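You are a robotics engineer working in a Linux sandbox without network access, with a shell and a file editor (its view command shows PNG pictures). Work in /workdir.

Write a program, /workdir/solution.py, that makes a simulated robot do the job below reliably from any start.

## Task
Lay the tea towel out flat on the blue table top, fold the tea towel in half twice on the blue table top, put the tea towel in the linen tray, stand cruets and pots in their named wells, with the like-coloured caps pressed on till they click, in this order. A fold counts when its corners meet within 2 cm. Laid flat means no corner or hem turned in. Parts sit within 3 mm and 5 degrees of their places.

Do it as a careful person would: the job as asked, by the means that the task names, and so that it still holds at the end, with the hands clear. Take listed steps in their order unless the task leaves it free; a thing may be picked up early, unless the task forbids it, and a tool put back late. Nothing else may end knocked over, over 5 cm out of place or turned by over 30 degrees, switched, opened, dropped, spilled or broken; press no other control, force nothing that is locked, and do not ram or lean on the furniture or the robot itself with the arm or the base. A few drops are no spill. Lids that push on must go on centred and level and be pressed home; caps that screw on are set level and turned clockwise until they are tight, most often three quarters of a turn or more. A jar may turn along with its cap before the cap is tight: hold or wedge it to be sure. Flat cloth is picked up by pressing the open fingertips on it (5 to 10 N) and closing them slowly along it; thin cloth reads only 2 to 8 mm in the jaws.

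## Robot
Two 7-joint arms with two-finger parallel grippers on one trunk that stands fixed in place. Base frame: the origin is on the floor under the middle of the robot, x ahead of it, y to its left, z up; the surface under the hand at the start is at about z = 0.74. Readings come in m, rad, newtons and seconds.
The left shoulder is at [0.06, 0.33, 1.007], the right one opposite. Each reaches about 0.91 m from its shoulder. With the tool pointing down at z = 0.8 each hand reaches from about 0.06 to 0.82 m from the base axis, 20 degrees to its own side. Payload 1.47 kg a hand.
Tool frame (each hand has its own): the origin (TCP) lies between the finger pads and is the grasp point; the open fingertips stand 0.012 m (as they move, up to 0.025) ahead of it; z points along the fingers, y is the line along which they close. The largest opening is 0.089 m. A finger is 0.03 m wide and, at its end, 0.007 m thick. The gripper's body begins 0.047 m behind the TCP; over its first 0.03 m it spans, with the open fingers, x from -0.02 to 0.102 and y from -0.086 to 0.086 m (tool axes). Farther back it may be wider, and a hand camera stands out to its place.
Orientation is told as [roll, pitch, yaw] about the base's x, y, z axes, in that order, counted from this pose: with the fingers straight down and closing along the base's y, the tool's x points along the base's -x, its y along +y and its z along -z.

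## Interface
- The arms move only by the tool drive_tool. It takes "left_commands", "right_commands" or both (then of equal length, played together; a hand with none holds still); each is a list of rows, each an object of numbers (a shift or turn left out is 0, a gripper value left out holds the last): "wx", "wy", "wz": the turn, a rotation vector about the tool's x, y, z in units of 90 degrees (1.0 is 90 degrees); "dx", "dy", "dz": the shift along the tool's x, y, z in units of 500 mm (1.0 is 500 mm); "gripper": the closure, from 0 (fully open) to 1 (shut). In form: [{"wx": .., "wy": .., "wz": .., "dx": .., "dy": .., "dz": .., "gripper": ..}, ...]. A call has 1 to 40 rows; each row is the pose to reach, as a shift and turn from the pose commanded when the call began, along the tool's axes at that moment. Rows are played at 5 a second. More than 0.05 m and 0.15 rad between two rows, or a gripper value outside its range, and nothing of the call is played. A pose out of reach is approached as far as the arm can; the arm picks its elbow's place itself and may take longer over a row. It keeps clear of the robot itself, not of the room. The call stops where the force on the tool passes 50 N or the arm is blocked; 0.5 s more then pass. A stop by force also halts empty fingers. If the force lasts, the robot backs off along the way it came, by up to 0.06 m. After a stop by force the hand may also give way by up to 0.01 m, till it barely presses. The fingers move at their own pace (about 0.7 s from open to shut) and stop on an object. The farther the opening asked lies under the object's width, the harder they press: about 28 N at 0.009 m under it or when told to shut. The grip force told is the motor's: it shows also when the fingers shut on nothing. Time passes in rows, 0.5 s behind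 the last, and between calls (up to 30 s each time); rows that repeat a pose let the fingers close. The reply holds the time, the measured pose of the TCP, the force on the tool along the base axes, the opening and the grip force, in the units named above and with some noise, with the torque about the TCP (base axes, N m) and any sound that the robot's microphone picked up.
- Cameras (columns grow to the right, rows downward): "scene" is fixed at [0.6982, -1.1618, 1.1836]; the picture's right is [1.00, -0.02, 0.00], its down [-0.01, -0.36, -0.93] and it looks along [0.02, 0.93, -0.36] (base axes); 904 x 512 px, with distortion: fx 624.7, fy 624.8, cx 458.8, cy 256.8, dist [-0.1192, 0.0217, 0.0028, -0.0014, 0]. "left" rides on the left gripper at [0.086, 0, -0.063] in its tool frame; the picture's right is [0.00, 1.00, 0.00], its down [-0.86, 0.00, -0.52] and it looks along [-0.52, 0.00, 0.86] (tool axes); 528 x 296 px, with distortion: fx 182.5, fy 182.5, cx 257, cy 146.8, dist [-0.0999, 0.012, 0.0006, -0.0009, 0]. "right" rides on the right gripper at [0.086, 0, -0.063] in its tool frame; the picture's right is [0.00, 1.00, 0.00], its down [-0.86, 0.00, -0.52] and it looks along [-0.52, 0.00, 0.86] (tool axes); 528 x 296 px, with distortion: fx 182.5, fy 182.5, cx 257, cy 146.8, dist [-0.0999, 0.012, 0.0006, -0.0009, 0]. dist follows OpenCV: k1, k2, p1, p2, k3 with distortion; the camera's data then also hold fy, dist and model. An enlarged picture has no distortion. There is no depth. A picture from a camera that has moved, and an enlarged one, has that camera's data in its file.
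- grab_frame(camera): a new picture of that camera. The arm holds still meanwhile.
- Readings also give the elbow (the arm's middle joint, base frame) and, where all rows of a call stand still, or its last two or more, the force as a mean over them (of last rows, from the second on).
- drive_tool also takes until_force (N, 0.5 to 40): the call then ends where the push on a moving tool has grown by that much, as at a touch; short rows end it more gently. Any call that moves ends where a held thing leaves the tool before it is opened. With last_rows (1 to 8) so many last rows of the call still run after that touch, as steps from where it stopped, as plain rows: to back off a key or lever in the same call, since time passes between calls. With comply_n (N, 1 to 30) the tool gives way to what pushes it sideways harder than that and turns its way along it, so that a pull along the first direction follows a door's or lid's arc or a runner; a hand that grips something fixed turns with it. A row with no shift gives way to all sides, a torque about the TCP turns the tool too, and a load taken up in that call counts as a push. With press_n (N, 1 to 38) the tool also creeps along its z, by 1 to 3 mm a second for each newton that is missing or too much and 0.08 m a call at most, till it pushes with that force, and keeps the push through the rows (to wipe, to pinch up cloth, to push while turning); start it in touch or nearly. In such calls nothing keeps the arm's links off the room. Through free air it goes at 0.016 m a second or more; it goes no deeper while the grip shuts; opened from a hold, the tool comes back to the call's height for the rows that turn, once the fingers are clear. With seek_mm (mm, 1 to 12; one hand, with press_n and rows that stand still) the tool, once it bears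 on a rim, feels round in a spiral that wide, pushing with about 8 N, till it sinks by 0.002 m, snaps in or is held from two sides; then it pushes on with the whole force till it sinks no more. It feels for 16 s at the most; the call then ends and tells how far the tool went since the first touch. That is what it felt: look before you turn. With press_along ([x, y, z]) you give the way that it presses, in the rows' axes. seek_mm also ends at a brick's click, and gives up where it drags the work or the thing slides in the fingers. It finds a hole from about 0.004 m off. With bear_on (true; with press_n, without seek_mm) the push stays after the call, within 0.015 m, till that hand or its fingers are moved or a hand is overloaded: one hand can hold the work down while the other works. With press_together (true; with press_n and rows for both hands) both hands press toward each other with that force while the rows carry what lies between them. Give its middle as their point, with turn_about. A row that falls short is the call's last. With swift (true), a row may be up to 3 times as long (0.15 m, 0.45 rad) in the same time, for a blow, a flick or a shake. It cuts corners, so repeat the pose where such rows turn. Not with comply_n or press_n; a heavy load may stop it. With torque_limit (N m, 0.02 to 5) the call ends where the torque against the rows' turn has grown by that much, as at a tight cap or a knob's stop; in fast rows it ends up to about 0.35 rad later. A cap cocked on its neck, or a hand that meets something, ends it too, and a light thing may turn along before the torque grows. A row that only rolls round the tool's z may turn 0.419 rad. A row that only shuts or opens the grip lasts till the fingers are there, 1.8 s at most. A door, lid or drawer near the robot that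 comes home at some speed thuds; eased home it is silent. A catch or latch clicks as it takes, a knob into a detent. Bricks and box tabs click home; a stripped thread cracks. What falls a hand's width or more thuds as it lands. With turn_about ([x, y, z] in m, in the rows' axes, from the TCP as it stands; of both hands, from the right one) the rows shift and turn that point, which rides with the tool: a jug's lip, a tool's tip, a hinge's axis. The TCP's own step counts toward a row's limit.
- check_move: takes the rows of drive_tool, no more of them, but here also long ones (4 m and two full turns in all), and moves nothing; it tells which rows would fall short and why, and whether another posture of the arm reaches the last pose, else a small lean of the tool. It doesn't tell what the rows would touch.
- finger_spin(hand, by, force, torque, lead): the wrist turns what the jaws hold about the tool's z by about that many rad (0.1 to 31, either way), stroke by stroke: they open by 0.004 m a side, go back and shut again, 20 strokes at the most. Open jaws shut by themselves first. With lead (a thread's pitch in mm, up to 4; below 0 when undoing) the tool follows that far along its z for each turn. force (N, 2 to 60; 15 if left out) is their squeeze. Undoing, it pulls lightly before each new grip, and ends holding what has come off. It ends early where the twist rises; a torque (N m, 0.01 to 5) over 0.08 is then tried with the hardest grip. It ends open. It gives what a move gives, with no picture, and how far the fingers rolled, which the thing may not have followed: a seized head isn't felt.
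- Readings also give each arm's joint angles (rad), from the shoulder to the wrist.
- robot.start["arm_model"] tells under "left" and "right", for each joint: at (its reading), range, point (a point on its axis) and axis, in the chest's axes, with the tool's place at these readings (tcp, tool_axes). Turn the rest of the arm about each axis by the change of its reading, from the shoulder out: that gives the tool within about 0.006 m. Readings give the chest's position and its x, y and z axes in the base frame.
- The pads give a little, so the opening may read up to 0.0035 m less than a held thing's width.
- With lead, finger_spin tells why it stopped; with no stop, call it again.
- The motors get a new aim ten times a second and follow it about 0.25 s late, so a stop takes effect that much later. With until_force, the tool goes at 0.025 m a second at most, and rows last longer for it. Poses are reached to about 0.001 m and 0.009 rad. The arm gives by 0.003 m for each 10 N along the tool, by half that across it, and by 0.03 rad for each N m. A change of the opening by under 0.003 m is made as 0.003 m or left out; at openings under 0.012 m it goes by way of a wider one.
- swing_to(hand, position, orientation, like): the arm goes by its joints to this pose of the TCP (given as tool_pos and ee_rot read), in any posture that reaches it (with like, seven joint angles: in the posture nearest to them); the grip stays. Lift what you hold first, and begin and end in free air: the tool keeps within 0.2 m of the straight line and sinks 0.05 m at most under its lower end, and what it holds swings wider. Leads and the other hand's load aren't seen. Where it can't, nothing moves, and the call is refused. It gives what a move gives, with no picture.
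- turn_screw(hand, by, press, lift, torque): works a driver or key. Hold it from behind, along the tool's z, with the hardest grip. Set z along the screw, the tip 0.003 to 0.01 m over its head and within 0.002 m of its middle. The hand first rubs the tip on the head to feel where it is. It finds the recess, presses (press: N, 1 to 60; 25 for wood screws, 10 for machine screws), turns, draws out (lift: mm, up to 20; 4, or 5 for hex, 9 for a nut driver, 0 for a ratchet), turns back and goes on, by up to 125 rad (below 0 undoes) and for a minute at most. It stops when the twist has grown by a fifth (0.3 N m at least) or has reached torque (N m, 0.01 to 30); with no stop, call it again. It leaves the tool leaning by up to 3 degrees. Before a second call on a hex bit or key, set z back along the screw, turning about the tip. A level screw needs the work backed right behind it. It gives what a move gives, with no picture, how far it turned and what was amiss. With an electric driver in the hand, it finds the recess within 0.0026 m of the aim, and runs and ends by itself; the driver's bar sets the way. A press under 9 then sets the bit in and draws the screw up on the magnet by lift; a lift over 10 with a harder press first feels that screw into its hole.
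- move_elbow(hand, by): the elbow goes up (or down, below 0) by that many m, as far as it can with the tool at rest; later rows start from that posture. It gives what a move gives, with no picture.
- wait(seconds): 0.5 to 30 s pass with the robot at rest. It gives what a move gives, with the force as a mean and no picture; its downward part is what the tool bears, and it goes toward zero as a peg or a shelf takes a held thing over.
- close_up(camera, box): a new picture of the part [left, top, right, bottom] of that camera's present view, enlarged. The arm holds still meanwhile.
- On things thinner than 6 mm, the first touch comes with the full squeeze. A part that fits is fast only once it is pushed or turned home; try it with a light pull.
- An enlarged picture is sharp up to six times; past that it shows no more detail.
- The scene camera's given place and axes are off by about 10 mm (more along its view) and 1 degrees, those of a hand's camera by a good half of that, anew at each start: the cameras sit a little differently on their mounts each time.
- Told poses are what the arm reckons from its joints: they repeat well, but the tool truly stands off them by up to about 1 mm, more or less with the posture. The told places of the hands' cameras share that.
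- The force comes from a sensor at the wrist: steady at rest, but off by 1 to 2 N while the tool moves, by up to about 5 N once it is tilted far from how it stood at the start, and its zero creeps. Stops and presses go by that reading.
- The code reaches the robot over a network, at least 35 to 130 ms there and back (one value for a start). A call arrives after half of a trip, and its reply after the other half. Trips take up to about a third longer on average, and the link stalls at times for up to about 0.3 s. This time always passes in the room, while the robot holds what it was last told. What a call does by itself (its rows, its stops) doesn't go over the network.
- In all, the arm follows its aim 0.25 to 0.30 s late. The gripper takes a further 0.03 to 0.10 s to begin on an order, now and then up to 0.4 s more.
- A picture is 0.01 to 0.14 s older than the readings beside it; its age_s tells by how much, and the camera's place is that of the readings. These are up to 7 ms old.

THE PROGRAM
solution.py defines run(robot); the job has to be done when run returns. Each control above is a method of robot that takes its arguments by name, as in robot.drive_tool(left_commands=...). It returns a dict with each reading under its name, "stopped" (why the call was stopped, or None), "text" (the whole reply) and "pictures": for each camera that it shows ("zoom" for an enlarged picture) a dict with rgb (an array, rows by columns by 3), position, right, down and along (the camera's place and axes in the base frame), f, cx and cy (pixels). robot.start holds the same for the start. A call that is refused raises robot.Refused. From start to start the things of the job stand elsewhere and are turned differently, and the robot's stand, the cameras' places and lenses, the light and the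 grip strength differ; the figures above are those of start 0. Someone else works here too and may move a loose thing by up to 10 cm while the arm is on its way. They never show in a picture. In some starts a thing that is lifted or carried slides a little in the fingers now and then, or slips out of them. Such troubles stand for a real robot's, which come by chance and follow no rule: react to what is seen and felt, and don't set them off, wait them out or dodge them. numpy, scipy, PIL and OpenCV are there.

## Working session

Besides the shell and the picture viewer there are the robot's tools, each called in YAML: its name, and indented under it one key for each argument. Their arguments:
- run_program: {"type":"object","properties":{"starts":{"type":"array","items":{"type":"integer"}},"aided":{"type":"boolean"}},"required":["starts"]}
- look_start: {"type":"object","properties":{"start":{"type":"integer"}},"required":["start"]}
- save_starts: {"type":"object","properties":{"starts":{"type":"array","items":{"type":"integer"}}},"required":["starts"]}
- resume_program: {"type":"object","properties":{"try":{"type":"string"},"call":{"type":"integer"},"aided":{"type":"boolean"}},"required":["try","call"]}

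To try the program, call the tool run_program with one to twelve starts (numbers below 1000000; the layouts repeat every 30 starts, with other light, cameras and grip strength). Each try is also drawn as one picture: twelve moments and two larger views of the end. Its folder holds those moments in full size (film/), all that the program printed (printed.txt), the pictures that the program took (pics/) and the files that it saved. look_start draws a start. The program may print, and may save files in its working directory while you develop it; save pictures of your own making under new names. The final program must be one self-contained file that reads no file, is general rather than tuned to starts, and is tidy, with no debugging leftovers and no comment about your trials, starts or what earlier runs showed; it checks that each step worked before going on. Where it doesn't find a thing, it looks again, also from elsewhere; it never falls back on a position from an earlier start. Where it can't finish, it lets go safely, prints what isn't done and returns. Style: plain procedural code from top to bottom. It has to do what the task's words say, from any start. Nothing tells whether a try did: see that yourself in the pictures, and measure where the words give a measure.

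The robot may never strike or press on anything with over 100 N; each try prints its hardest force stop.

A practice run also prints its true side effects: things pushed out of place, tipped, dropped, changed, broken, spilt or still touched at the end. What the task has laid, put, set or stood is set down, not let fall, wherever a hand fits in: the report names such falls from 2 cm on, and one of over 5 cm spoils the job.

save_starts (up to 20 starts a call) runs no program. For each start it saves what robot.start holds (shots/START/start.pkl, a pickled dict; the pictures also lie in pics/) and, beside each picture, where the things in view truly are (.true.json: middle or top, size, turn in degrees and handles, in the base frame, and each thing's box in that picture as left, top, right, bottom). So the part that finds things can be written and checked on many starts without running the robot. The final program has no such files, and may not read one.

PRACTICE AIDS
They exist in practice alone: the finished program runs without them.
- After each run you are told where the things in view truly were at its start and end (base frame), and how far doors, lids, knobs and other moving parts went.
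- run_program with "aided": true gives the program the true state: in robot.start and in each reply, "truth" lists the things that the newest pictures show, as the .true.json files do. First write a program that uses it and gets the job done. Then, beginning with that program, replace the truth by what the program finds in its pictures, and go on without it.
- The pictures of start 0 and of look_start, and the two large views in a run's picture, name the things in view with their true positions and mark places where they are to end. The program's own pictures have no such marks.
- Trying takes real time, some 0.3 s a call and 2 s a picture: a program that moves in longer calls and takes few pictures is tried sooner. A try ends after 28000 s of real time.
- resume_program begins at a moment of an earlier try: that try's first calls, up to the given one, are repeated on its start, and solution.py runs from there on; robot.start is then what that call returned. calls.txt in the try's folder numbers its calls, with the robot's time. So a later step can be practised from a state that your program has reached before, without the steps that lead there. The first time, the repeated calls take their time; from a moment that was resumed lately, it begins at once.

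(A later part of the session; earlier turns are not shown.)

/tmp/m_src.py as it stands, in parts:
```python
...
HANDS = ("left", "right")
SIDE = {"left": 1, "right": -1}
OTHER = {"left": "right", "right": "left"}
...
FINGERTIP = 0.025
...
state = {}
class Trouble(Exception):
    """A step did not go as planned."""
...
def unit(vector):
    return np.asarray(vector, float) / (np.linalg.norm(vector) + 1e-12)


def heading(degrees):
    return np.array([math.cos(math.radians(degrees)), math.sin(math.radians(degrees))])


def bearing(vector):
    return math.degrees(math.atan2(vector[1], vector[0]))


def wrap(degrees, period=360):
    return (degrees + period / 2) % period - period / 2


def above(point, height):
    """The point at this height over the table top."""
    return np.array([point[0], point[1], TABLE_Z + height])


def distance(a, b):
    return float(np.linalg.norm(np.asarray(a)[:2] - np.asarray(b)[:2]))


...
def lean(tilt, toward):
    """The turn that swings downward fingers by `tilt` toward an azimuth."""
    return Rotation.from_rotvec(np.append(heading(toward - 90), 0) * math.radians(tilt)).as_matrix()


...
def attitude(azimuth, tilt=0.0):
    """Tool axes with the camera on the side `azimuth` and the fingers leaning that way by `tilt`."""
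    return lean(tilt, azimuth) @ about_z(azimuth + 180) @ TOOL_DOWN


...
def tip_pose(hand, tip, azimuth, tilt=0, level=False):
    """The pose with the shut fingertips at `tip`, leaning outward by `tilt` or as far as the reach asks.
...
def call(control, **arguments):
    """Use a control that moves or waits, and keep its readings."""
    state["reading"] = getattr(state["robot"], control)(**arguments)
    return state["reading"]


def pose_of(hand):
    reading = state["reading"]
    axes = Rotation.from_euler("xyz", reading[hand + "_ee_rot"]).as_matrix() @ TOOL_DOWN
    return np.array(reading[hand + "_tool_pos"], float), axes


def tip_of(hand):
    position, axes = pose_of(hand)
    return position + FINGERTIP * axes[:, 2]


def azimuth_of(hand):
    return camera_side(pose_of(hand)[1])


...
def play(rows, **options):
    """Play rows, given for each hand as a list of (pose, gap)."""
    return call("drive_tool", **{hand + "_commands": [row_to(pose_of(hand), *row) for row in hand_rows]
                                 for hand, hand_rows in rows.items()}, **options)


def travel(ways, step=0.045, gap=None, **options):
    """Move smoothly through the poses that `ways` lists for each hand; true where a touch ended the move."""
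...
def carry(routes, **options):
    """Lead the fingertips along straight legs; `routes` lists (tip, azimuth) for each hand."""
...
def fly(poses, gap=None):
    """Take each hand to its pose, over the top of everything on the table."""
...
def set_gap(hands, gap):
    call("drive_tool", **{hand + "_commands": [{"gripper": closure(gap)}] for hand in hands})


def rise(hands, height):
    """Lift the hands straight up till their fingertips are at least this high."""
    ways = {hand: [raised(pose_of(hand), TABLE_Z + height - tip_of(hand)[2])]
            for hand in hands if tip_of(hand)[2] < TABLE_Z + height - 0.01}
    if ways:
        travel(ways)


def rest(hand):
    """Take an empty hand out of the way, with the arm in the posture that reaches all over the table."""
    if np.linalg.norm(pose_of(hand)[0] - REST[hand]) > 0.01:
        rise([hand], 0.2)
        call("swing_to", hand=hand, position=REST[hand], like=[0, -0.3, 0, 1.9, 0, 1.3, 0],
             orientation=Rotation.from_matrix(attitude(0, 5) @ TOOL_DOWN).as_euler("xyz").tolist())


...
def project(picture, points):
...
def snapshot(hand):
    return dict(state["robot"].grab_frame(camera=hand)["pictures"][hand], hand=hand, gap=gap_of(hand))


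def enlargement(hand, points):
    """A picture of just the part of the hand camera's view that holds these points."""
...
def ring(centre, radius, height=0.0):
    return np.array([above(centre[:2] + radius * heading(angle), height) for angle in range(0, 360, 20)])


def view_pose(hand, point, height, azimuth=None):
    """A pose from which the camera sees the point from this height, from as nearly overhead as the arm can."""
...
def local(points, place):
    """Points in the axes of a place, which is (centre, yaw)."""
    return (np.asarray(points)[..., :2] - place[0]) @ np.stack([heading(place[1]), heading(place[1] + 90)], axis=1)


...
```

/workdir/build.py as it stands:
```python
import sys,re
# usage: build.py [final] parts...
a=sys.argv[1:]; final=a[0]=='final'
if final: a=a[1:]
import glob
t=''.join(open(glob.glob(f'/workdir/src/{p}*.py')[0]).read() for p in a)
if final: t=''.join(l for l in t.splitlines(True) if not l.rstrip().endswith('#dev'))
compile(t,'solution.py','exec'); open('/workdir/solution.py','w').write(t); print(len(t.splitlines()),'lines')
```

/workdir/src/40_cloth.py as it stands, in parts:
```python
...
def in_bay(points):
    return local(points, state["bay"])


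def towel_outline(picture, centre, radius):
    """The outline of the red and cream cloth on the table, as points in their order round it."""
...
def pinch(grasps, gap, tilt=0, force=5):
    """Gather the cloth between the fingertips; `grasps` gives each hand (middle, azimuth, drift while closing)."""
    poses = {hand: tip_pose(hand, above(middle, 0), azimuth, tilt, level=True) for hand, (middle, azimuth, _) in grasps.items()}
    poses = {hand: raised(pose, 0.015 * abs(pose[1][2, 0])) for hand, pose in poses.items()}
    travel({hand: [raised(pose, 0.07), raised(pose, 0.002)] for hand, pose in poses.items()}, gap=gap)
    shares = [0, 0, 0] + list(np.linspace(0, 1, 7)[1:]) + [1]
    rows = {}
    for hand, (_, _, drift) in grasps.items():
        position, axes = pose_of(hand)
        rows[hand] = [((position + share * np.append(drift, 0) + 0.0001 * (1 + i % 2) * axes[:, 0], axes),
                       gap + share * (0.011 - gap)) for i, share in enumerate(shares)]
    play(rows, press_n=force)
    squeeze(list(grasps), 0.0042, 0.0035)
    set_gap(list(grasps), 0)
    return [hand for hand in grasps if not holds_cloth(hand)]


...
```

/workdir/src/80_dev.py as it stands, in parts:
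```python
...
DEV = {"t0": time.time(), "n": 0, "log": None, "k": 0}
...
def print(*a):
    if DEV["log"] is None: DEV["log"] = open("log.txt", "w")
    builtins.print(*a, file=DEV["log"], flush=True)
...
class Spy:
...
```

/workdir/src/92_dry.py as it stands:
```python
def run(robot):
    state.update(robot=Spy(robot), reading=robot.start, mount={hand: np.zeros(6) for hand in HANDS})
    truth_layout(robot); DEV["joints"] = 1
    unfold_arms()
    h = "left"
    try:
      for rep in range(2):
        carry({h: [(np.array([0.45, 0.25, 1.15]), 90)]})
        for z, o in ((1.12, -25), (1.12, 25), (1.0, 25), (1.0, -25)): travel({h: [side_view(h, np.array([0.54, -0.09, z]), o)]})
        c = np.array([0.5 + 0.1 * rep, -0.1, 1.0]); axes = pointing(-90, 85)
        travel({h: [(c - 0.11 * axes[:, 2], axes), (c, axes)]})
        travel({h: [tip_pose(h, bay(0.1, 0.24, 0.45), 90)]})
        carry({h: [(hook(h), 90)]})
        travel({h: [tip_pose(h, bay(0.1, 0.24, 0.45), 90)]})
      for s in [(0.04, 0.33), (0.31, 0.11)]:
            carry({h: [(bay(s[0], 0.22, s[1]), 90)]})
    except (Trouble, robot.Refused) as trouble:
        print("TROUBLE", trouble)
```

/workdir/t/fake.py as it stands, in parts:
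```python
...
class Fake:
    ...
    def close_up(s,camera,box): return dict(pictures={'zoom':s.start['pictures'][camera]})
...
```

View /workdir/v.png

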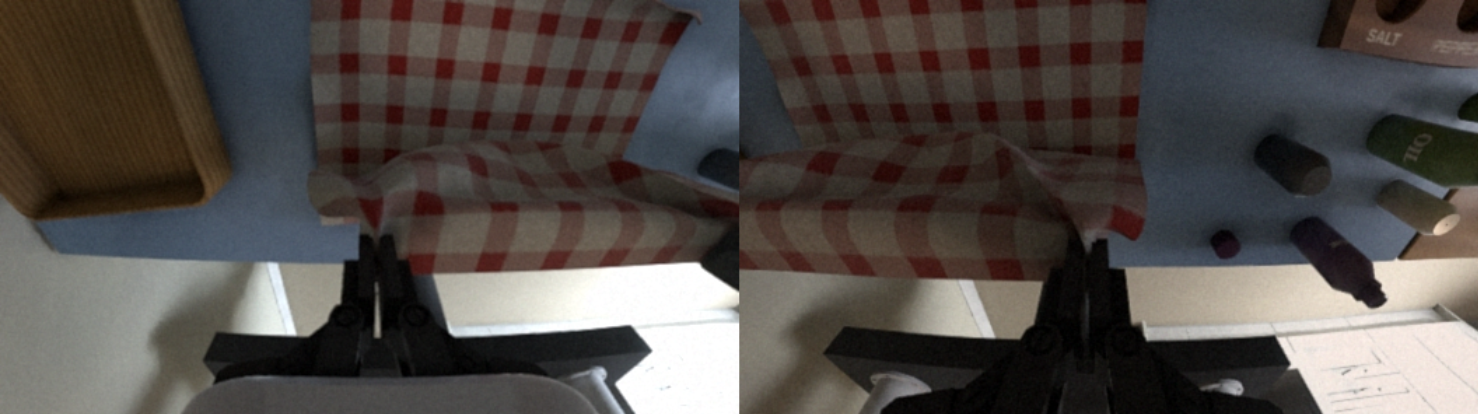

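```bash
cd /workdir && cp src/90_exp.py dev/90_exp_flat.py && cp src/85_fold.py dev/85_fold_old.py && cat > src/85_fold.py <<'EOF'
def towel():
    return next(t for t in DEV["truth"] if t["name"] == "tea towel")


def true_corners():
    return np.array(towel()["own_corners"])[:, :2]


def zoom(at, w=70):
    pic = dict(DEV["scene"], hand="scene"); state["mount"]["scene"] = np.zeros(6)
    u = project(pic, np.asarray(at))
    x, y = int(np.clip(u[0] - w, 0, 903 - 2 * w)), int(np.clip(u[1] - w * 0.57, 0, 511 - w * 1.14))
    state["robot"].close_up(camera="scene", box=[x, y, x + 2 * w, int(y + w * 1.14)])


def inspect(tag, centre, radius):
    yaw = state["bay"][1]
    rest("right"); fly({"left": view_pose("left", centre, 0.45, yaw + 70)})
    picture = enlargement("left", ring(centre, radius))
    DEV.setdefault("shots", []).append(dict(picture, truth=DEV["truth"], tag=tag, blue=state["blue"]["left"], bay=state["bay"], table=state["table"], mount=state["mount"]))
    pickle.dump(DEV["shots"], open("shots.pkl", "wb"))
    print("LOOK", tag, np.round(in_bay(true_corners()) * 1000).astype(int).tolist(), towel()["lies_open"])
    return towel_outline(picture, centre, radius)


def fold_lengthwise(overlap=0.01, gap=0.036, inset=0.024):
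    yaw = state["bay"][1]
    true = true_corners()
    index = {(hand, end): np.argmax(true @ heading(yaw + SIDE[hand] * angle)) for hand in HANDS for end, angle in (("near", 135), ("far", 45))}
    near = {hand: true[index[hand, "near"]] for hand in HANDS}
    across = unit(near["left"] - near["right"])
    along = np.array([across[1], -across[0]])
    grasps = {hand: (near[hand] - SIDE[hand] * across * inset + (overlap - 0.015) * along, bearing(along), -SIDE[hand] * across * (gap / 2 - 0.002)) for hand in HANDS}
    if pinch(grasps, gap):
        raise Trouble("a near corner was missed")
    zoom(tip_of("right"), 50)
    span = distance(tip_of("left"), tip_of("right"))
    crease = in_bay(np.array([max(state["table"][0][0] + 0.04, 0.42), state["bay"][0][1]]))[0]
    offset = in_bay((tip_of("left") + tip_of("right")) / 2)[1]
    carry({hand: [(bay(a, offset + SIDE[hand] * span / 2, h), azimuth_of(hand)) for a, h in ((0.03, 0.1), (crease - 0.06, 0.22), (crease + 0.1, 0.15))] for hand in HANDS}, step=0.03)
    zoom(tip_of("right"))
    snapshot("right")
    true = true_corners()
    far = {hand: true[index[hand, "far"]] for hand in HANDS}
    across = unit(far["left"] - far["right"])
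    along = np.array([across[1], -across[0]])
    middle = (far["left"] + far["right"]) / 2
    carry({hand: [(above(middle + SIDE[hand] * across * span / 2 - back * along, h), azimuth_of(hand)) for back, h in ((0.05, 0.06), (0.0, 0.014))] for hand in HANDS}, step=0.025)
    zoom(tip_of("right"), 50)
    play({hand: [((pose_of(hand)[0] + SIDE[hand] * np.append(across, 0) * 0.015 * share, pose_of(hand)[1]), 0.003 + share * 0.035) for share in (0.25, 0.5, 0.75, 1, 1)] for hand in HANDS})
    rise(HANDS, 0.15)
    zoom(above(far["right"], 0), 50)
    DEV["pairs"] = index
    true = true_corners()
    print("MISS1", [np.round(1000 * (in_bay(true[index[hand, "near"]]) - in_bay(true[index[hand, "far"]]))) for hand in HANDS])


def fold_crosswise(outline, hand="right", gap=0.05, inset=0.012, lean_end=60, force=8):
    """one hand, from its far side towards its own side"""
    side = SIDE[hand]
    (cx, cy), (w, h), angle = cv2.minAreaRect(outline.astype(np.float32))
    yaw = state["bay"][1] + wrap(angle - state["bay"][1], 90)
    centre = np.array([cx, cy])
    points = local(outline, (centre, yaw))
    width = np.percentile(points[:, 1], 92) - np.percentile(points[:, 1], 8)
    print("PACKET", centre, yaw, width, np.ptp(points[:, 0]))
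    way = heading(yaw + 90 * side)
    edge = centre - way * width / 2 + 0.01 * heading(yaw)
    rest(OTHER[hand])
    azimuth = yaw - 90 * side
    fly({hand: tip_pose(hand, above(edge, 0.1), azimuth)})
    if pinch({hand: (edge + inset * way, azimuth, np.zeros(2))}, gap, 0, force):
        raise Trouble("a side was missed")
    zoom(tip_of(hand), 60)
    length = width - 2 * inset + 0.005
    poses = []
    for share, height, tilt in ((0.08, 0.05, 0), (0.5, 0.135, 0.4), (0.85, 0.075, 0.85), (1, 0.025, 1)):
        axes = attitude(azimuth, tilt * lean_end)
        poses.append((above(edge + (inset + share * length) * way, height) - FINGERTIP * axes[:, 2], axes))
    travel({hand: poses[:2]}, step=0.025)
    zoom(above(centre, 0.05), 90)
    travel({hand: poses[2:]}, step=0.025)
    zoom(above(centre, 0.02), 90)
    set_gap([hand], 0.02)
    travel({hand: [(poses[-1][0] + np.append(0.05 * way, 0.01), poses[-1][1]), (poses[-1][0] + np.append(0.06 * way, 0.1), poses[-1][1])]}, step=0.02)
    zoom(above(centre, 0.02), 90)
EOF
cat > src/91_res.py <<'EOF'
def resume7(robot):
    mount = np.array([-6, 2, -14, -5, -11, -7, 4, 1, 4, -9, 5, -15]).reshape(2, 6) / 1000
    state.update(robot=Spy(robot), reading=robot.start, mount=dict(zip(HANDS, mount)), things={}, heap=[], wells=None,
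                 bay=(np.array([0.452, 0.0]), 0), table=(np.array([0.427, -0.496]), np.array([1.117, 0.594])), tray=(np.array([0.695, 0.412]), 6),
                 blue=dict(left=np.array([-0.137, 0.147, 4.463]), right=np.array([-0.088, 0.109, 4.336])))
    DEV["scene"] = dict(position=np.array([-0.0139, -0.8207, 1.2166]), right=np.array([0.7008, -0.7133, 0.]), down=np.array([-0.2418, -0.2375, -0.9408]), along=np.array([0.6711, 0.6593, -0.3389]), f=633.8, cx=458.8, cy=256.8, dist=[-0.1192, 0.0217, 0.0028, -0.0014])
    DEV["cloth"] = 1
    call("wait", seconds=0.5)
    state["lens"] = {hand: snapshot(hand) for hand in HANDS}


def run(robot):
    resume7(robot)
    try:
        fly({hand: tip_pose(hand, bay(0.05, SIDE[hand] * 0.15, 0.14), state["bay"][1]) for hand in HANDS})
        fold_lengthwise()
        outline = inspect("half", bay(0.18, 0.03), 0.26)
        fold_crosswise(outline)
        inspect("quarter", bay(0.18, -0.03), 0.22)
    except (Trouble, robot.Refused) as trouble:
        print("TROUBLE", trouble)
        zoom(bay(0.2, 0), 150)
EOF
git init -q 2>/dev/null; rm -f src/91_data.py src/92_dry.py; python3 build.py 10 20 30 35 40 50 80 85 91
```

```text
1438 lines
```

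resume_program:
  try: "023_start7"
  call: 182
  aided: true

```text
start 7: the program ran to its end; ended at 358 s after 30 calls; force stops 0; side effects: tea towel is still touched; picture: runs/024_start7/film.png
truly, at the start (base frame, m): tea towel middle [0.634, 0.037, 0.758], its own corners [[0.765, 0.062, 0.741], [0.675, 0.086, 0.741], [0.514, -0.063, 0.777], [0.531, -0.071, 0.758]], 22% lying open; blue table top top [0.78, 0.05, 0.74], turned 90.0 degrees; linen tray top [0.695, 0.412, 0.745], turned -174.0 degrees; wooden cruet stand middle [0.734, -0.323, 0.752], turned -91.0 degrees; oil cruet middle [0.601, -0.362, 0.791], turned 176.0 degrees; vinegar cruet middle [0.496, -0.307, 0.791], turned 77.0 degrees; salt pot middle [0.538, -0.413, 0.77], turned -29.0 degrees; pepper pot middle [0.613, -0.167, 0.77], turned -3.0 degrees; green cruet cap middle [0.635, -0.446, 0.75], turned 177.0 degrees; purple cruet cap middle [0.73, -0.172, 0.75], turned 51.0 degrees; red thumb nut middle [0.57, -0.59, 0.748], turned 90.0 degrees; red thumb nut middle [0.66, -0.59, 0.748], turned 90.0 degrees; silver trough middle [0.55, -0.653, 0.748], turned -90.0 degrees
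truly, at the end (base frame, m): tea towel middle [0.693, 0.053, 0.744], its own corners [[0.749, -0.101, 0.755], [0.762, 0.182, 0.745], [0.783, 0.205, 0.744], [0.774, -0.107, 0.754]], 44% lying open; blue table top top [0.78, 0.05, 0.74], turned 90.0 degrees; wooden cruet stand middle [0.734, -0.323, 0.752], turned -91.0 degrees; oil cruet middle [0.601, -0.362, 0.791], turned 176.0 degrees; vinegar cruet middle [0.486, -0.325, 0.791], turned 78.0 degrees; salt pot middle [0.538, -0.413, 0.77], turned -29.0 degrees; pepper pot middle [0.577, -0.246, 0.77], turned -2.0 degrees; green cruet cap middle [0.635, -0.446, 0.75], turned 177.0 degrees; purple cruet cap middle [0.475, -0.225, 0.75], turned 25.0 degrees; linen tray middle [0.695, 0.412, 0.765], turned -174.0 degrees
```

```bash
cd /workdir && cat > lgc.sh <<'EOF'
#!/bin/bash
# compact log
grep -v '^[0-9]* \(look\|fly\|rise\|rest\)' runs/$1/log.txt | sed -E 's/<[a-z_]+//; s/ t[0-9]+\/[0-9]+//; s/STOP stopped in row [0-9]+ \((.)[a-z]+ hand\): the force on the tool changed by as much as was asked[^C]*/TOUCH\1 /' | cut -c1-${2:-200}
EOF
chmod +x lgc.sh; ./lgc.sh 024_start7 240; ls runs/024_start7/pics/*.png | tail -14
cat > pm.py <<'EOF'
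import sys,cv2,numpy as np,glob
# pm.py run cols width [pattern] [last] : montage of a run's pictures
fs=sorted(glob.glob(f'runs/{sys.argv[1]}/pics/*{sys.argv[4] if len(sys.argv)>4 else ""}*.png'))
if len(sys.argv)>5: fs=eval('fs['+sys.argv[5]+']')
cols,w=int(sys.argv[2]),int(sys.argv[3]); h=w*9//16; ims=[]
for f in fs:
    im=cv2.imread(f); s=min(w/im.shape[1],h/im.shape[0]); im=cv2.resize(im,None,fx=s,fy=s,interpolation=cv2.INTER_AREA)[:h,:w]
    im=np.clip(im.astype(float)*min(2.2,205/np.percentile(im,95)),0,255).astype(np.uint8)
    o=np.zeros((h,w,3),np.uint8); o[:im.shape[0],:im.shape[1]]=im; cv2.putText(o,f.split('/')[-1][:-4],(3,12),0,0.45,(0,255,255),1); ims.append(o)
while len(ims)%cols: ims.append(np.zeros_like(ims[0]))
cv2.imwrite('v.png',np.vstack([np.hstack(ims[i:i+cols]) for i in range(0,len(ims),cols)]))
EOF
python3 pm.py 024_start7 3 520 "" -9:
```

```text
1 resume7 C[[42,-126,2],[40,189,3],[507,192,10],[489,-117,15]] o0.98
5 pinch L[487,164,767] F[0,0,0] g35.6/0 R[489,-102,767] F[0,0,0] g35.6/0 C[[42,-126,1],[40,189,1],[507,192,10],[489,-117,15]] o0.98
6 pinch L[490,149,767] F[-1,1,6] g10.4/0 R[491,-86,767] F[0,-2,5] g10.4/0 C[[44,-97,0],[41,162,0],[504,191,10],[483,-119,15]] o0.95
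7 squeeze L[488,148,768] F[0,0,0] g2.8/1 R[489,-87,768] F[0,0,0] g3.2/1 C[[35,-102,1],[53,162,1],[504,191,10],[483,-119,15]] o0.95
8 set_gap L[488,148,768] F[0,0,0] g2.0/27 R[489,-87,768] F[0,0,0] g2.0/28 C[[35,-102,2],[56,161,1],[504,191,10],[483,-119,15]] o0.94
10 fold_lengthwise L[566,149,915] F[0,0,0] g2.0/28 R[568,-87,914] F[0,0,0] g2.0/28 C[[114,-103,144],[136,153,139],[319,181,10],[299,-126,15]] o0.52
13 fold_lengthwise L[765,146,779] F[0,0,0] g2.0/28 R[748,-91,779] F[1,0,0] g2.0/28 C[[298,-105,11],[337,154,8],[338,180,10],[322,-127,15]] o0.46
15 fold_lengthwise L[766,161,779] F[0,0,0] g38.4/0 R[748,-106,779] F[1,0,0] g38.0/0 C[[295,-125,11],[332,157,5],[338,180,10],[323,-129,13]] o0.46
MISS1 [array([ -6., -23.]), array([-28.,   4.])]
LOOK half [[295, -125], [332, 157], [338, 180], [323, -129]] 0.46
PACKET [0.683 0.033] -2.1211090087890625 0.31545925784907586 0.22395759523834202
24 pinch R[698,157,769] F[-1,2,1] g50.0/0 C[[295,-125,13],[332,157,6],[338,180,9],[323,-129,13]] o0.46
25 pinch R[701,175,769] F[-3,0,14] g10.0/4 C[[299,-102,15],[314,185,5],[328,207,5],[324,-107,14]] o0.43
26 squeeze R[700,176,769] F[-2,1,10] g4.4/7 C[[297,-101,15],[317,185,5],[334,206,6],[322,-107,14]] o0.43
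27 set_gap R[700,176,769] F[-2,1,10] g4.4/7 C[[297,-101,15],[317,185,5],[334,206,6],[322,-107,14]] o0.43
29 fold_crosswise R[696,167,773] F[0,2,1] g3.6/5 !!right hand out of reach,approached as far as the arm can: row 4 (row 4: the arm is stretched; short by 0.008 m and 0.157 rad) C[[297,-101,15],[310,182,5],[331,205,4],[322,-107,14]] o0.44
TROUBLE the right hand did not get where it was sent
runs/024_start7/pics/217_left.png
runs/024_start7/pics/218_right.png
runs/024_start7/pics/225_zoom.png
runs/024_start7/pics/227_zoom.png
runs/024_start7/pics/228_right.png
runs/024_start7/pics/230_zoom.png
runs/024_start7/pics/233_zoom.png
runs/024_start7/pics/238_zoom.png
runs/024_start7/pics/246_zoom.png
runs/024_start7/pics/248_zoom.png
```

View /workdir/v.png

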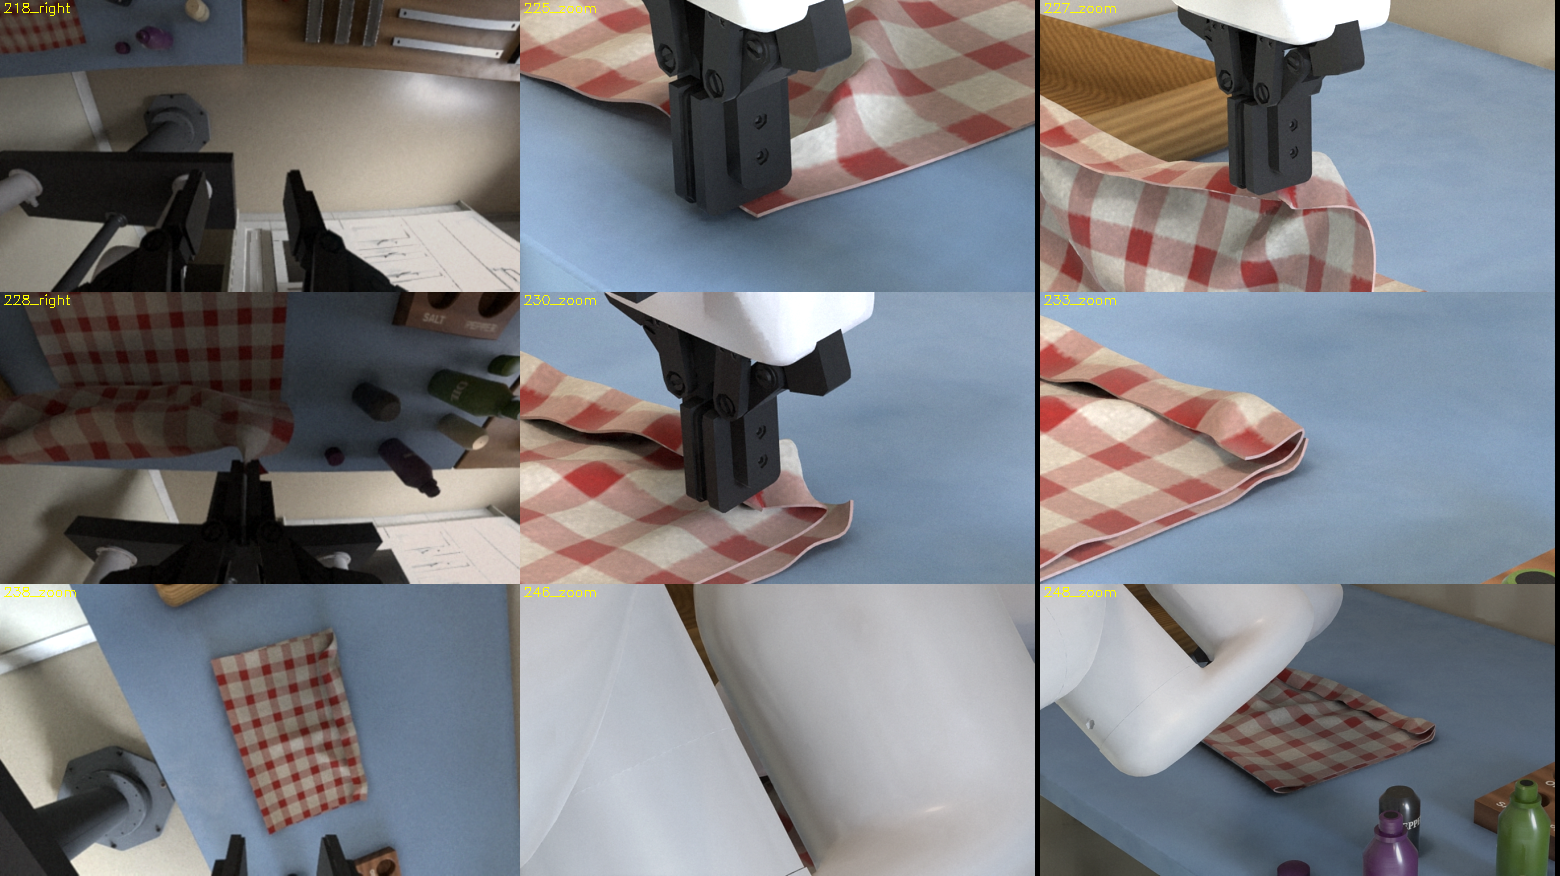

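```bash
cd /workdir && python3 - <<'EOF'
s=open('src/85_fold.py').read()
a=s.index('def fold_lengthwise')
s=s[:a]+'''def draw_out(hands, way, reach=0.03, gap=0.014):
    rows = {}
    for hand in hands:
        position, axes = pose_of(hand)
        rows[hand] = [((position, axes), gap)] * 2 + [((position + share * reach * np.append(way, 0), axes), gap) for share in (0.2, 0.4, 0.6, 0.8, 1)]
    play(rows)


def fold_lengthwise(depth=0.009, gap=0.032, inset=0.016):
    yaw = state["bay"][1]
    true = true_corners()
    index = {(hand, end): np.argmax(true @ heading(yaw + SIDE[hand] * angle)) for hand in HANDS for end, angle in (("near", 135), ("far", 45))}
    near = {hand: true[index[hand, "near"]] for hand in HANDS}
    across = unit(near["left"] - near["right"])
    along = np.array([across[1], -across[0]])
    grasps = {hand: (near[hand] - SIDE[hand] * across * inset + depth * along, bearing(along) + 90 * SIDE[hand], np.zeros(2)) for hand in HANDS}
    if pinch(grasps, gap):
        raise Trouble("a near corner was missed")
    zoom(tip_of("right"), 40)
    span = distance(tip_of("left"), tip_of("right"))
    crease = in_bay(np.array([max(state["table"][0][0] + 0.04, 0.42), state["bay"][0][1]]))[0]
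    offset = in_bay((tip_of("left") + tip_of("right")) / 2)[1]
    carry({hand: [(bay(a, offset + SIDE[hand] * span / 2, h), azimuth_of(hand)) for a, h in ((0.03, 0.1), (crease - 0.09, 0.22), (crease + 0.1, 0.17))] for hand in HANDS}, step=0.03)
    zoom(tip_of("right"), 50)
    snapshot("right")
    true = true_corners()
    far = {hand: true[index[hand, "far"]] for hand in HANDS}
    across = unit(far["left"] - far["right"])
    along = np.array([across[1], -across[0]])
    middle = (far["left"] + far["right"]) / 2
    carry({hand: [(above(middle + SIDE[hand] * across * span / 2 - back * along, h), azimuth_of(hand)) for back, h in ((0.07, 0.07), (0.022, 0.012))] for hand in HANDS}, step=0.025)
    zoom(tip_of("right"), 40)
    draw_out(HANDS, along)
    zoom(tip_of("right"), 40)
    rise(HANDS, 0.15)
    zoom(above(far["right"], 0), 40)
    true = true_corners()
    print("MISS1", [np.round(1000 * (in_bay(true[index[hand, "near"]]) - in_bay(true[index[hand, "far"]]))) for hand in HANDS])


def fold_crosswise(outline, hand="left", gap=0.05, inset=0.014, lean_end=45, force=8):
    """one hand, from its far side towards its own side"""
    side = SIDE[hand]
    (cx, cy), (w, h), angle = cv2.minAreaRect(outline.astype(np.float32))
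    yaw = state["bay"][1] + wrap(angle - state["bay"][1], 90)
    centre = np.array([cx, cy])
    points = local(outline, (centre, yaw))
    width = np.percentile(points[:, 1], 92) - np.percentile(points[:, 1], 8)
    print("PACKET", centre, yaw, width, np.ptp(points[:, 0]))
    way = heading(yaw + 90 * side)
    edge = centre - way * width / 2 + 0.015 * heading(yaw)
    rest(OTHER[hand])
    azimuth = yaw
    fly({hand: tip_pose(hand, above(edge, 0.1), azimuth)})
    if pinch({hand: (edge + inset * way, azimuth, np.zeros(2))}, gap, 0, force):
        raise Trouble("a side was missed")
    zoom(tip_of(hand), 70)
    length = width - 2 * inset - 0.01
    poses = []
    for share, height, tilt in ((0.08, 0.05, 0), (0.5, 0.145, 0.4), (0.85, 0.08, 0.85), (1, 0.022, 1)):
        tip = above(edge + (inset + share * length) * way, height)
        axes = lean(tilt * lean_end, yaw - 90 * side) @ attitude(azimuth)
        poses.append((tip - FINGERTIP * axes[:, 2], axes) if tilt else tip_pose(hand, tip, azimuth))
    travel({hand: poses[:2]}, step=0.025)
    zoom(above(centre, 0.05), 90)
    travel({hand: poses[2:]}, step=0.025)
    zoom(above(centre, 0.02), 90)
    draw_out([hand], way, 0.04, 0.02)
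    rise([hand], 0.12)
    zoom(above(centre, 0.02), 90)
'''
open('src/85_fold.py','w').write(s)
EOF
python3 build.py 10 20 30 35 40 50 80 85 91
```

```text
1447 lines
```

resume_program:
  try: "023_start7"
  call: 182
  aided: true

```text
start 7: the program ran to its end; ended at 321 s after 9 calls; force stops 0; side effects: tea towel is still touched; picture: runs/025_start7/film.png
truly, at the start (base frame, m): tea towel middle [0.634, 0.037, 0.758], its own corners [[0.765, 0.062, 0.741], [0.675, 0.086, 0.741], [0.514, -0.063, 0.777], [0.531, -0.071, 0.758]], 22% lying open; blue table top top [0.78, 0.05, 0.74], turned 90.0 degrees; linen tray top [0.695, 0.412, 0.745], turned -174.0 degrees; wooden cruet stand middle [0.734, -0.323, 0.752], turned -91.0 degrees; oil cruet middle [0.601, -0.362, 0.791], turned 176.0 degrees; vinegar cruet middle [0.496, -0.307, 0.791], turned 77.0 degrees; salt pot middle [0.538, -0.413, 0.77], turned -29.0 degrees; pepper pot middle [0.613, -0.167, 0.77], turned -3.0 degrees; green cruet cap middle [0.635, -0.446, 0.75], turned 177.0 degrees; purple cruet cap middle [0.73, -0.172, 0.75], turned 51.0 degrees; red thumb nut middle [0.57, -0.59, 0.748], turned 90.0 degrees; red thumb nut middle [0.66, -0.59, 0.748], turned 90.0 degrees; silver trough middle [0.55, -0.653, 0.748], turned -90.0 degrees
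truly, at the end (base frame, m): tea towel middle [0.721, 0.037, 0.741], its own corners [[0.487, -0.119, 0.742], [0.486, 0.187, 0.741], [0.954, 0.191, 0.75], [0.935, -0.118, 0.755]], 97% lying open; blue table top top [0.78, 0.05, 0.74], turned 90.0 degrees; wooden cruet stand middle [0.734, -0.323, 0.752], turned -91.0 degrees; oil cruet middle [0.601, -0.362, 0.791], turned 176.0 degrees; vinegar cruet middle [0.486, -0.325, 0.791], turned 78.0 degrees; salt pot middle [0.538, -0.413, 0.77], turned -29.0 degrees; pepper pot middle [0.577, -0.246, 0.77], turned -2.0 degrees; green cruet cap middle [0.635, -0.446, 0.75], turned 177.0 degrees; purple cruet cap middle [0.475, -0.225, 0.75], turned 25.0 degrees; linen tray middle [0.695, 0.412, 0.765], turned -174.0 degrees
```

```bash
cd /workdir && ./lgc.sh 025_start7 220; python3 pm.py 025_start7 3 520 "" -12:
```

```text
1 resume7 C[[42,-126,2],[40,189,3],[507,192,10],[489,-117,15]] o0.98
5 pinch L[501,174,767] F[0,0,0] g31.6/0 R[502,-110,767] F[0,0,1] g31.6/0 C[[42,-126,2],[40,189,3],[507,192,10],[489,-117,15]] o0.98
6 pinch L[503,173,767] F[0,-1,5] g10.4/1 R[503,-110,767] F[0,0,4] g10.8/1 C[[45,-125,1],[44,185,1],[502,191,10],[484,-118,15]] o0.96
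7 squeeze L[501,174,767] F[0,0,0] g2.4/1 R[503,-110,767] F[0,0,0] g4.8/0 C[[38,-121,1],[34,186,1],[502,191,10],[484,-118,15]] o0.96
8 set_gap L[501,174,767] F[0,-1,0] g1.2/28 R[503,-110,767] F[0,0,0] g0.0/23 C[[35,-119,2],[34,187,1],[502,191,10],[483,-118,15]] o0.97
TROUBLE a near corner was missed
```

View /workdir/v.png

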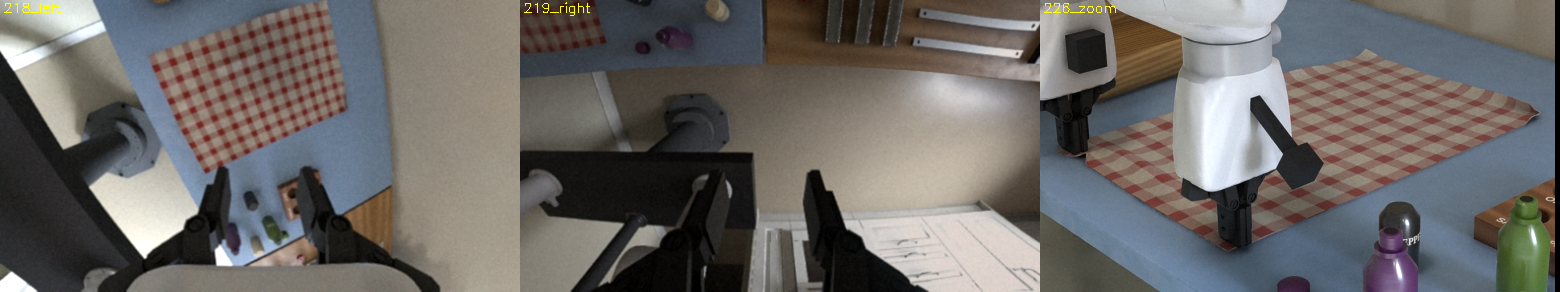

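```bash
cd /workdir && sed -i 's/def fold_lengthwise(depth=0.009, gap=0.032, inset=0.016)/def fold_lengthwise(depth=0.02, gap=0.031, inset=0.016)/; s/(0.07, 0.07), (0.022, 0.012))\] for hand in HANDS}, step=0.025)/(0.08, 0.07), (0.03, 0.010))] for hand in HANDS}, step=0.025)/; s/    draw_out(HANDS, along)/    draw_out(HANDS, along, 0.045)/; s/hand="left", gap=0.05, inset=0.014/hand="left", gap=0.045, inset=0.027/' src/85_fold.py && python3 build.py 10 20 30 35 40 50 80 85 91
```

```text
1447 lines
```

resume_program:
  try: "023_start7"
  call: 182
  aided: true

```text
start 7: the program ran to its end; ended at 321 s after 9 calls; force stops 0; side effects: tea towel is still touched; picture: runs/026_start7/film.png
truly, at the start (base frame, m): tea towel middle [0.634, 0.037, 0.758], its own corners [[0.765, 0.062, 0.741], [0.675, 0.086, 0.741], [0.514, -0.063, 0.777], [0.531, -0.071, 0.758]], 22% lying open; blue table top top [0.78, 0.05, 0.74], turned 90.0 degrees; linen tray top [0.695, 0.412, 0.745], turned -174.0 degrees; wooden cruet stand middle [0.734, -0.323, 0.752], turned -91.0 degrees; oil cruet middle [0.601, -0.362, 0.791], turned 176.0 degrees; vinegar cruet middle [0.496, -0.307, 0.791], turned 77.0 degrees; salt pot middle [0.538, -0.413, 0.77], turned -29.0 degrees; pepper pot middle [0.613, -0.167, 0.77], turned -3.0 degrees; green cruet cap middle [0.635, -0.446, 0.75], turned 177.0 degrees; purple cruet cap middle [0.73, -0.172, 0.75], turned 51.0 degrees; red thumb nut middle [0.57, -0.59, 0.748], turned 90.0 degrees; red thumb nut middle [0.66, -0.59, 0.748], turned 90.0 degrees; silver trough middle [0.55, -0.653, 0.748], turned -90.0 degrees
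truly, at the end (base frame, m): tea towel middle [0.722, 0.033, 0.741], its own corners [[0.512, -0.123, 0.741], [0.486, 0.185, 0.743], [0.955, 0.189, 0.75], [0.936, -0.12, 0.755]], 98% lying open; blue table top top [0.78, 0.05, 0.74], turned 90.0 degrees; wooden cruet stand middle [0.734, -0.323, 0.752], turned -91.0 degrees; oil cruet middle [0.601, -0.362, 0.791], turned 176.0 degrees; vinegar cruet middle [0.486, -0.325, 0.791], turned 78.0 degrees; salt pot middle [0.538, -0.413, 0.77], turned -29.0 degrees; pepper pot middle [0.577, -0.246, 0.77], turned -2.0 degrees; green cruet cap middle [0.635, -0.446, 0.75], turned 177.0 degrees; purple cruet cap middle [0.475, -0.225, 0.75], turned 25.0 degrees; linen tray middle [0.695, 0.412, 0.765], turned -174.0 degrees
```

```bash
cd /workdir && ./lgc.sh 026_start7 220; python3 pm.py 026_start7 3 520 "" -12:
```

```text
1 resume7 C[[42,-126,2],[40,189,3],[507,192,10],[489,-117,15]] o0.98
5 pinch L[512,174,767] F[0,-1,2] g30.4/0 R[513,-109,767] F[0,-1,2] g30.8/0 C[[42,-126,1],[40,189,1],[507,192,10],[489,-117,15]] o0.98
6 pinch L[513,174,767] F[-1,-1,7] g10.4/1 R[514,-109,767] F[0,0,4] g10.0/0 C[[56,-125,1],[43,189,1],[506,192,10],[488,-118,15]] o0.97
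7 squeeze L[512,174,767] F[0,0,0] g3.2/0 R[513,-109,768] F[0,0,1] g2.8/0 C[[60,-123,1],[34,185,3],[503,189,10],[484,-120,15]] o0.98
8 set_gap L[512,174,767] F[0,0,0] g0.0/22 R[514,-109,768] F[0,0,0] g2.0/28 C[[60,-123,1],[34,185,3],[503,189,10],[484,-120,15]] o0.98
TROUBLE a near corner was missed
```

View /workdir/v.png

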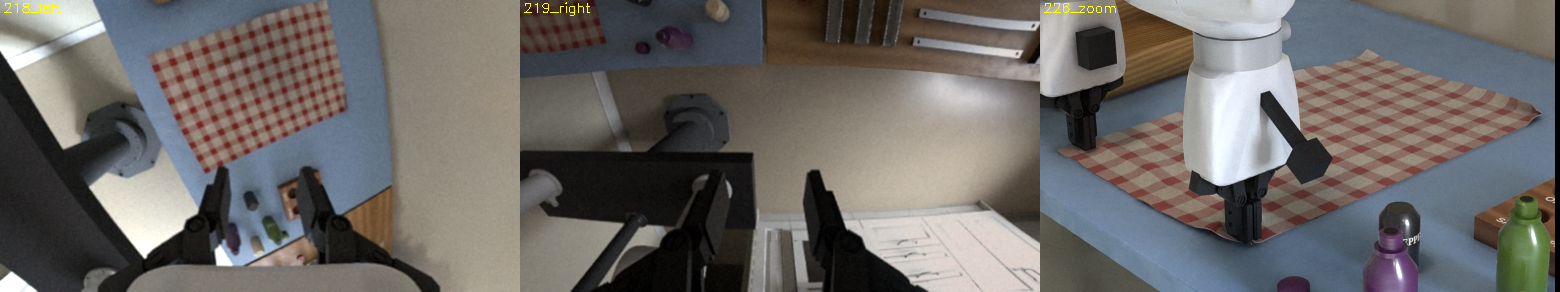

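```bash
cd /workdir && python3 - <<'EOF'
s=open('src/85_fold.py').read()
a=s.index('def fold_lengthwise'); b=s.index('def fold_crosswise')
s=s[:a]+'''def fold_lengthwise(tilt=40, gap=0.04, inset=0.026):
    yaw = state["bay"][1]
    true = true_corners()
    index = {(hand, end): np.argmax(true @ heading(yaw + SIDE[hand] * angle)) for hand in HANDS for end, angle in (("near", 135), ("far", 45))}
    near = {hand: true[index[hand, "near"]] for hand in HANDS}
    across = unit(near["left"] - near["right"])
    along = np.array([across[1], -across[0]])
    grasps = {hand: (near[hand] - SIDE[hand] * across * inset + 0.02 * along, bearing(along), -SIDE[hand] * across * (gap / 2 - 0.002)) for hand in HANDS}
    if pinch(grasps, gap, tilt):
        raise Trouble("a near corner was missed")
    zoom(tip_of("right"), 40)
    span = distance(tip_of("left"), tip_of("right"))
    crease = in_bay(np.array([max(state["table"][0][0] + 0.04, 0.42), state["bay"][0][1]]))[0]
    offset = in_bay((tip_of("left") + tip_of("right")) / 2)[1]
    travel({hand: [tip_pose(hand, bay(a, offset + SIDE[hand] * span / 2, h), yaw, t, True) for a, h, t in ((0.05, 0.1, tilt), (crease - 0.08, 0.22, 30), (crease + 0.01, 0.21, 30))] for hand in HANDS}, step=0.03)
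    zoom(tip_of("right"), 60)
    snapshot("right")
    true = true_corners()
    far = {hand: true[index[hand, "far"]] for hand in HANDS}
    across = unit(far["left"] - far["right"])
    along = np.array([across[1], -across[0]])
    middle = (far["left"] + far["right"]) / 2
    travel({hand: [tip_pose(hand, above(middle + SIDE[hand] * across * span / 2 - back * along, h), bearing(along), t, True) for back, h, t in ((0.13, 0.12, 10), (0.04, 0.04, -10))] for hand in HANDS}, step=0.025)
    zoom(tip_of("right"), 45)
    set_gap(HANDS, 0.03)
    zoom(tip_of("right"), 45)
    rise(HANDS, 0.15)
    true = true_corners()
    print("MISS1", [np.round(1000 * (in_bay(true[index[hand, "near"]]) - in_bay(true[index[hand, "far"]]))) for hand in HANDS])


'''+s[b:]
s=s.replace('''(1, 0.022, 1)):''','''(0.96, 0.04, 1)):''').replace('''    draw_out([hand], way, 0.04, 0.02)''','''    set_gap([hand], 0.04)''')
open('src/85_fold.py','w').write(s)
s=open('src/40_cloth.py').read()
s=s.replace("    play(rows, press_n=force)","    play(rows, press_n=force, press_along=(-axes[2]).tolist())")
open('src/40_cloth.py','w').write(s)
EOF
python3 build.py 10 20 30 35 40 50 80 85 91
```

```text
1446 lines
```

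resume_program:
  try: "023_start7"
  call: 182
  aided: true

```text
start 7: the program ran to its end; ended at 363 s after 37 calls; force stops 0; side effects: none; picture: runs/027_start7/film.png
truly, at the start (base frame, m): tea towel middle [0.634, 0.037, 0.758], its own corners [[0.765, 0.062, 0.741], [0.675, 0.086, 0.741], [0.514, -0.063, 0.777], [0.531, -0.071, 0.758]], 22% lying open; blue table top top [0.78, 0.05, 0.74], turned 90.0 degrees; linen tray top [0.695, 0.412, 0.745], turned -174.0 degrees; wooden cruet stand middle [0.734, -0.323, 0.752], turned -91.0 degrees; oil cruet middle [0.601, -0.362, 0.791], turned 176.0 degrees; vinegar cruet middle [0.496, -0.307, 0.791], turned 77.0 degrees; salt pot middle [0.538, -0.413, 0.77], turned -29.0 degrees; pepper pot middle [0.613, -0.167, 0.77], turned -3.0 degrees; green cruet cap middle [0.635, -0.446, 0.75], turned 177.0 degrees; purple cruet cap middle [0.73, -0.172, 0.75], turned 51.0 degrees; red thumb nut middle [0.57, -0.59, 0.748], turned 90.0 degrees; red thumb nut middle [0.66, -0.59, 0.748], turned 90.0 degrees; silver trough middle [0.55, -0.653, 0.748], turned -90.0 degrees
truly, at the end (base frame, m): tea towel middle [0.613, 0.116, 0.748], its own corners [[0.707, 0.216, 0.741], [0.727, 0.165, 0.744], [0.734, 0.184, 0.748], [0.615, 0.092, 0.754]], 26% lying open; blue table top top [0.78, 0.05, 0.74], turned 90.0 degrees; linen tray top [0.695, 0.412, 0.745], turned -174.0 degrees; wooden cruet stand middle [0.734, -0.323, 0.752], turned -91.0 degrees; oil cruet middle [0.601, -0.362, 0.791], turned 176.0 degrees; vinegar cruet middle [0.486, -0.325, 0.791], turned 78.0 degrees; salt pot middle [0.538, -0.413, 0.77], turned -29.0 degrees; pepper pot middle [0.577, -0.246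, 0.77], turned -2.0 degrees; green cruet cap middle [0.635, -0.446, 0.75], turned 177.0 degrees; purple cruet cap middle [0.475, -0.225, 0.75], turned 25.0 degrees; red thumb nut middle [0.57, -0.59, 0.748], turned 90.0 degrees; silver trough middle [0.55, -0.653, 0.748], turned -90.0 degrees
```

```bash
cd /workdir && ./lgc.sh 027_start7 220; python3 pm.py 027_start7 3 520 "" -12:
```

```text
1 resume7 C[[42,-126,2],[40,189,3],[507,192,10],[489,-117,15]] o0.98
5 pinch L[496,162,771] F[0,0,0] g39.6/0 R[498,-100,771] F[1,-2,0] g39.6/0 C[[42,-126,2],[40,189,3],[507,192,10],[489,-117,15]] o0.98
6 pinch L[497,145,770] F[0,1,4] g10.0/0 R[500,-82,770] F[1,-3,6] g10.0/0 C[[47,-89,0],[40,157,1],[507,192,10],[489,-117,15]] o0.95
7 squeeze L[496,144,772] F[0,0,0] g2.8/3 R[498,-82,772] F[1,-2,2] g3.2/4 C[[43,-87,0],[41,160,1],[506,192,10],[487,-118,15]] o0.94
8 set_gap L[496,144,772] F[0,0,0] g2.0/28 R[498,-82,772] F[1,-2,2] g3.2/3 C[[43,-87,0],[41,160,1],[506,192,10],[487,-118,15]] o0.94
10 fold_lengthwise L[465,145,972] F[0,0,0] g2.0/28 E[35,390,1298] J[50,-21,-21,145,-40,34,58] R[465,-82,971] F[1,-1,0] g1.6/28 C[[5,-82,199],[3,151,189],[276,196,10],[257,-111,15]] o0.57
13 fold_lengthwise L[689,158,804] F[0,-1,0] g2.0/28 R[674,-69,806] F[0,0,0] g1.6/27 C[[197,-67,44],[203,165,36],[283,196,10],[257,-112,14]] o0.49
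15 set_gap L[688,158,804] F[0,-1,0] g30.0/0 R[674,-69,806] F[0,0,0] g29.6/0 C[[249,-97,10],[200,172,26],[283,196,10],[257,-112,14]] o0.49
MISS1 [array([ -6., -12.]), array([-8., 15.])]
LOOK half [[249, -97], [278, 185], [284, 197], [257, -112]] 0.5
PACKET [0.614 0.044] -2.2679519653320312 0.31634883604485853 0.23887709680494115
23 pinch L[622,-88,768] F[0,0,0] g45.2/0 C[[251,-98,8],[278,185,5],[284,197,8],[257,-112,14]] o0.50
24 pinch L[625,-88,768] F[0,1,8] g11.6/4 C[[249,-113,11],[275,173,5],[281,185,8],[243,-122,15]] o0.48
25 squeeze L[623,-89,768] F[0,0,4] g6.0/6 C[[241,-121,9],[275,169,4],[282,184,8],[239,-123,16]] o0.47
26 set_gap L[623,-89,768] F[0,-1,4] g3.6/28 C[[239,-124,12],[275,162,4],[282,184,8],[239,-123,16]] o0.48
28 fold_crosswise L[628,47,905] F[0,0,0] g3.2/28 C[[246,11,145],[275,164,4],[282,184,8],[159,-9,83]] o0.30
30 fold_crosswise L[634,173,798] F[-1,0,0] g3.2/28 C[[255,142,37],[275,165,4],[282,184,8],[163,92,20]] o0.24
32 set_gap L[634,173,798] F[-1,0,0] g40.4/0 C[[261,165,17],[275,165,4],[282,184,8],[163,92,15]] o0.24
LOOK quarter [[255, 216], [275, 165], [282, 184], [163, 92]] 0.26
```

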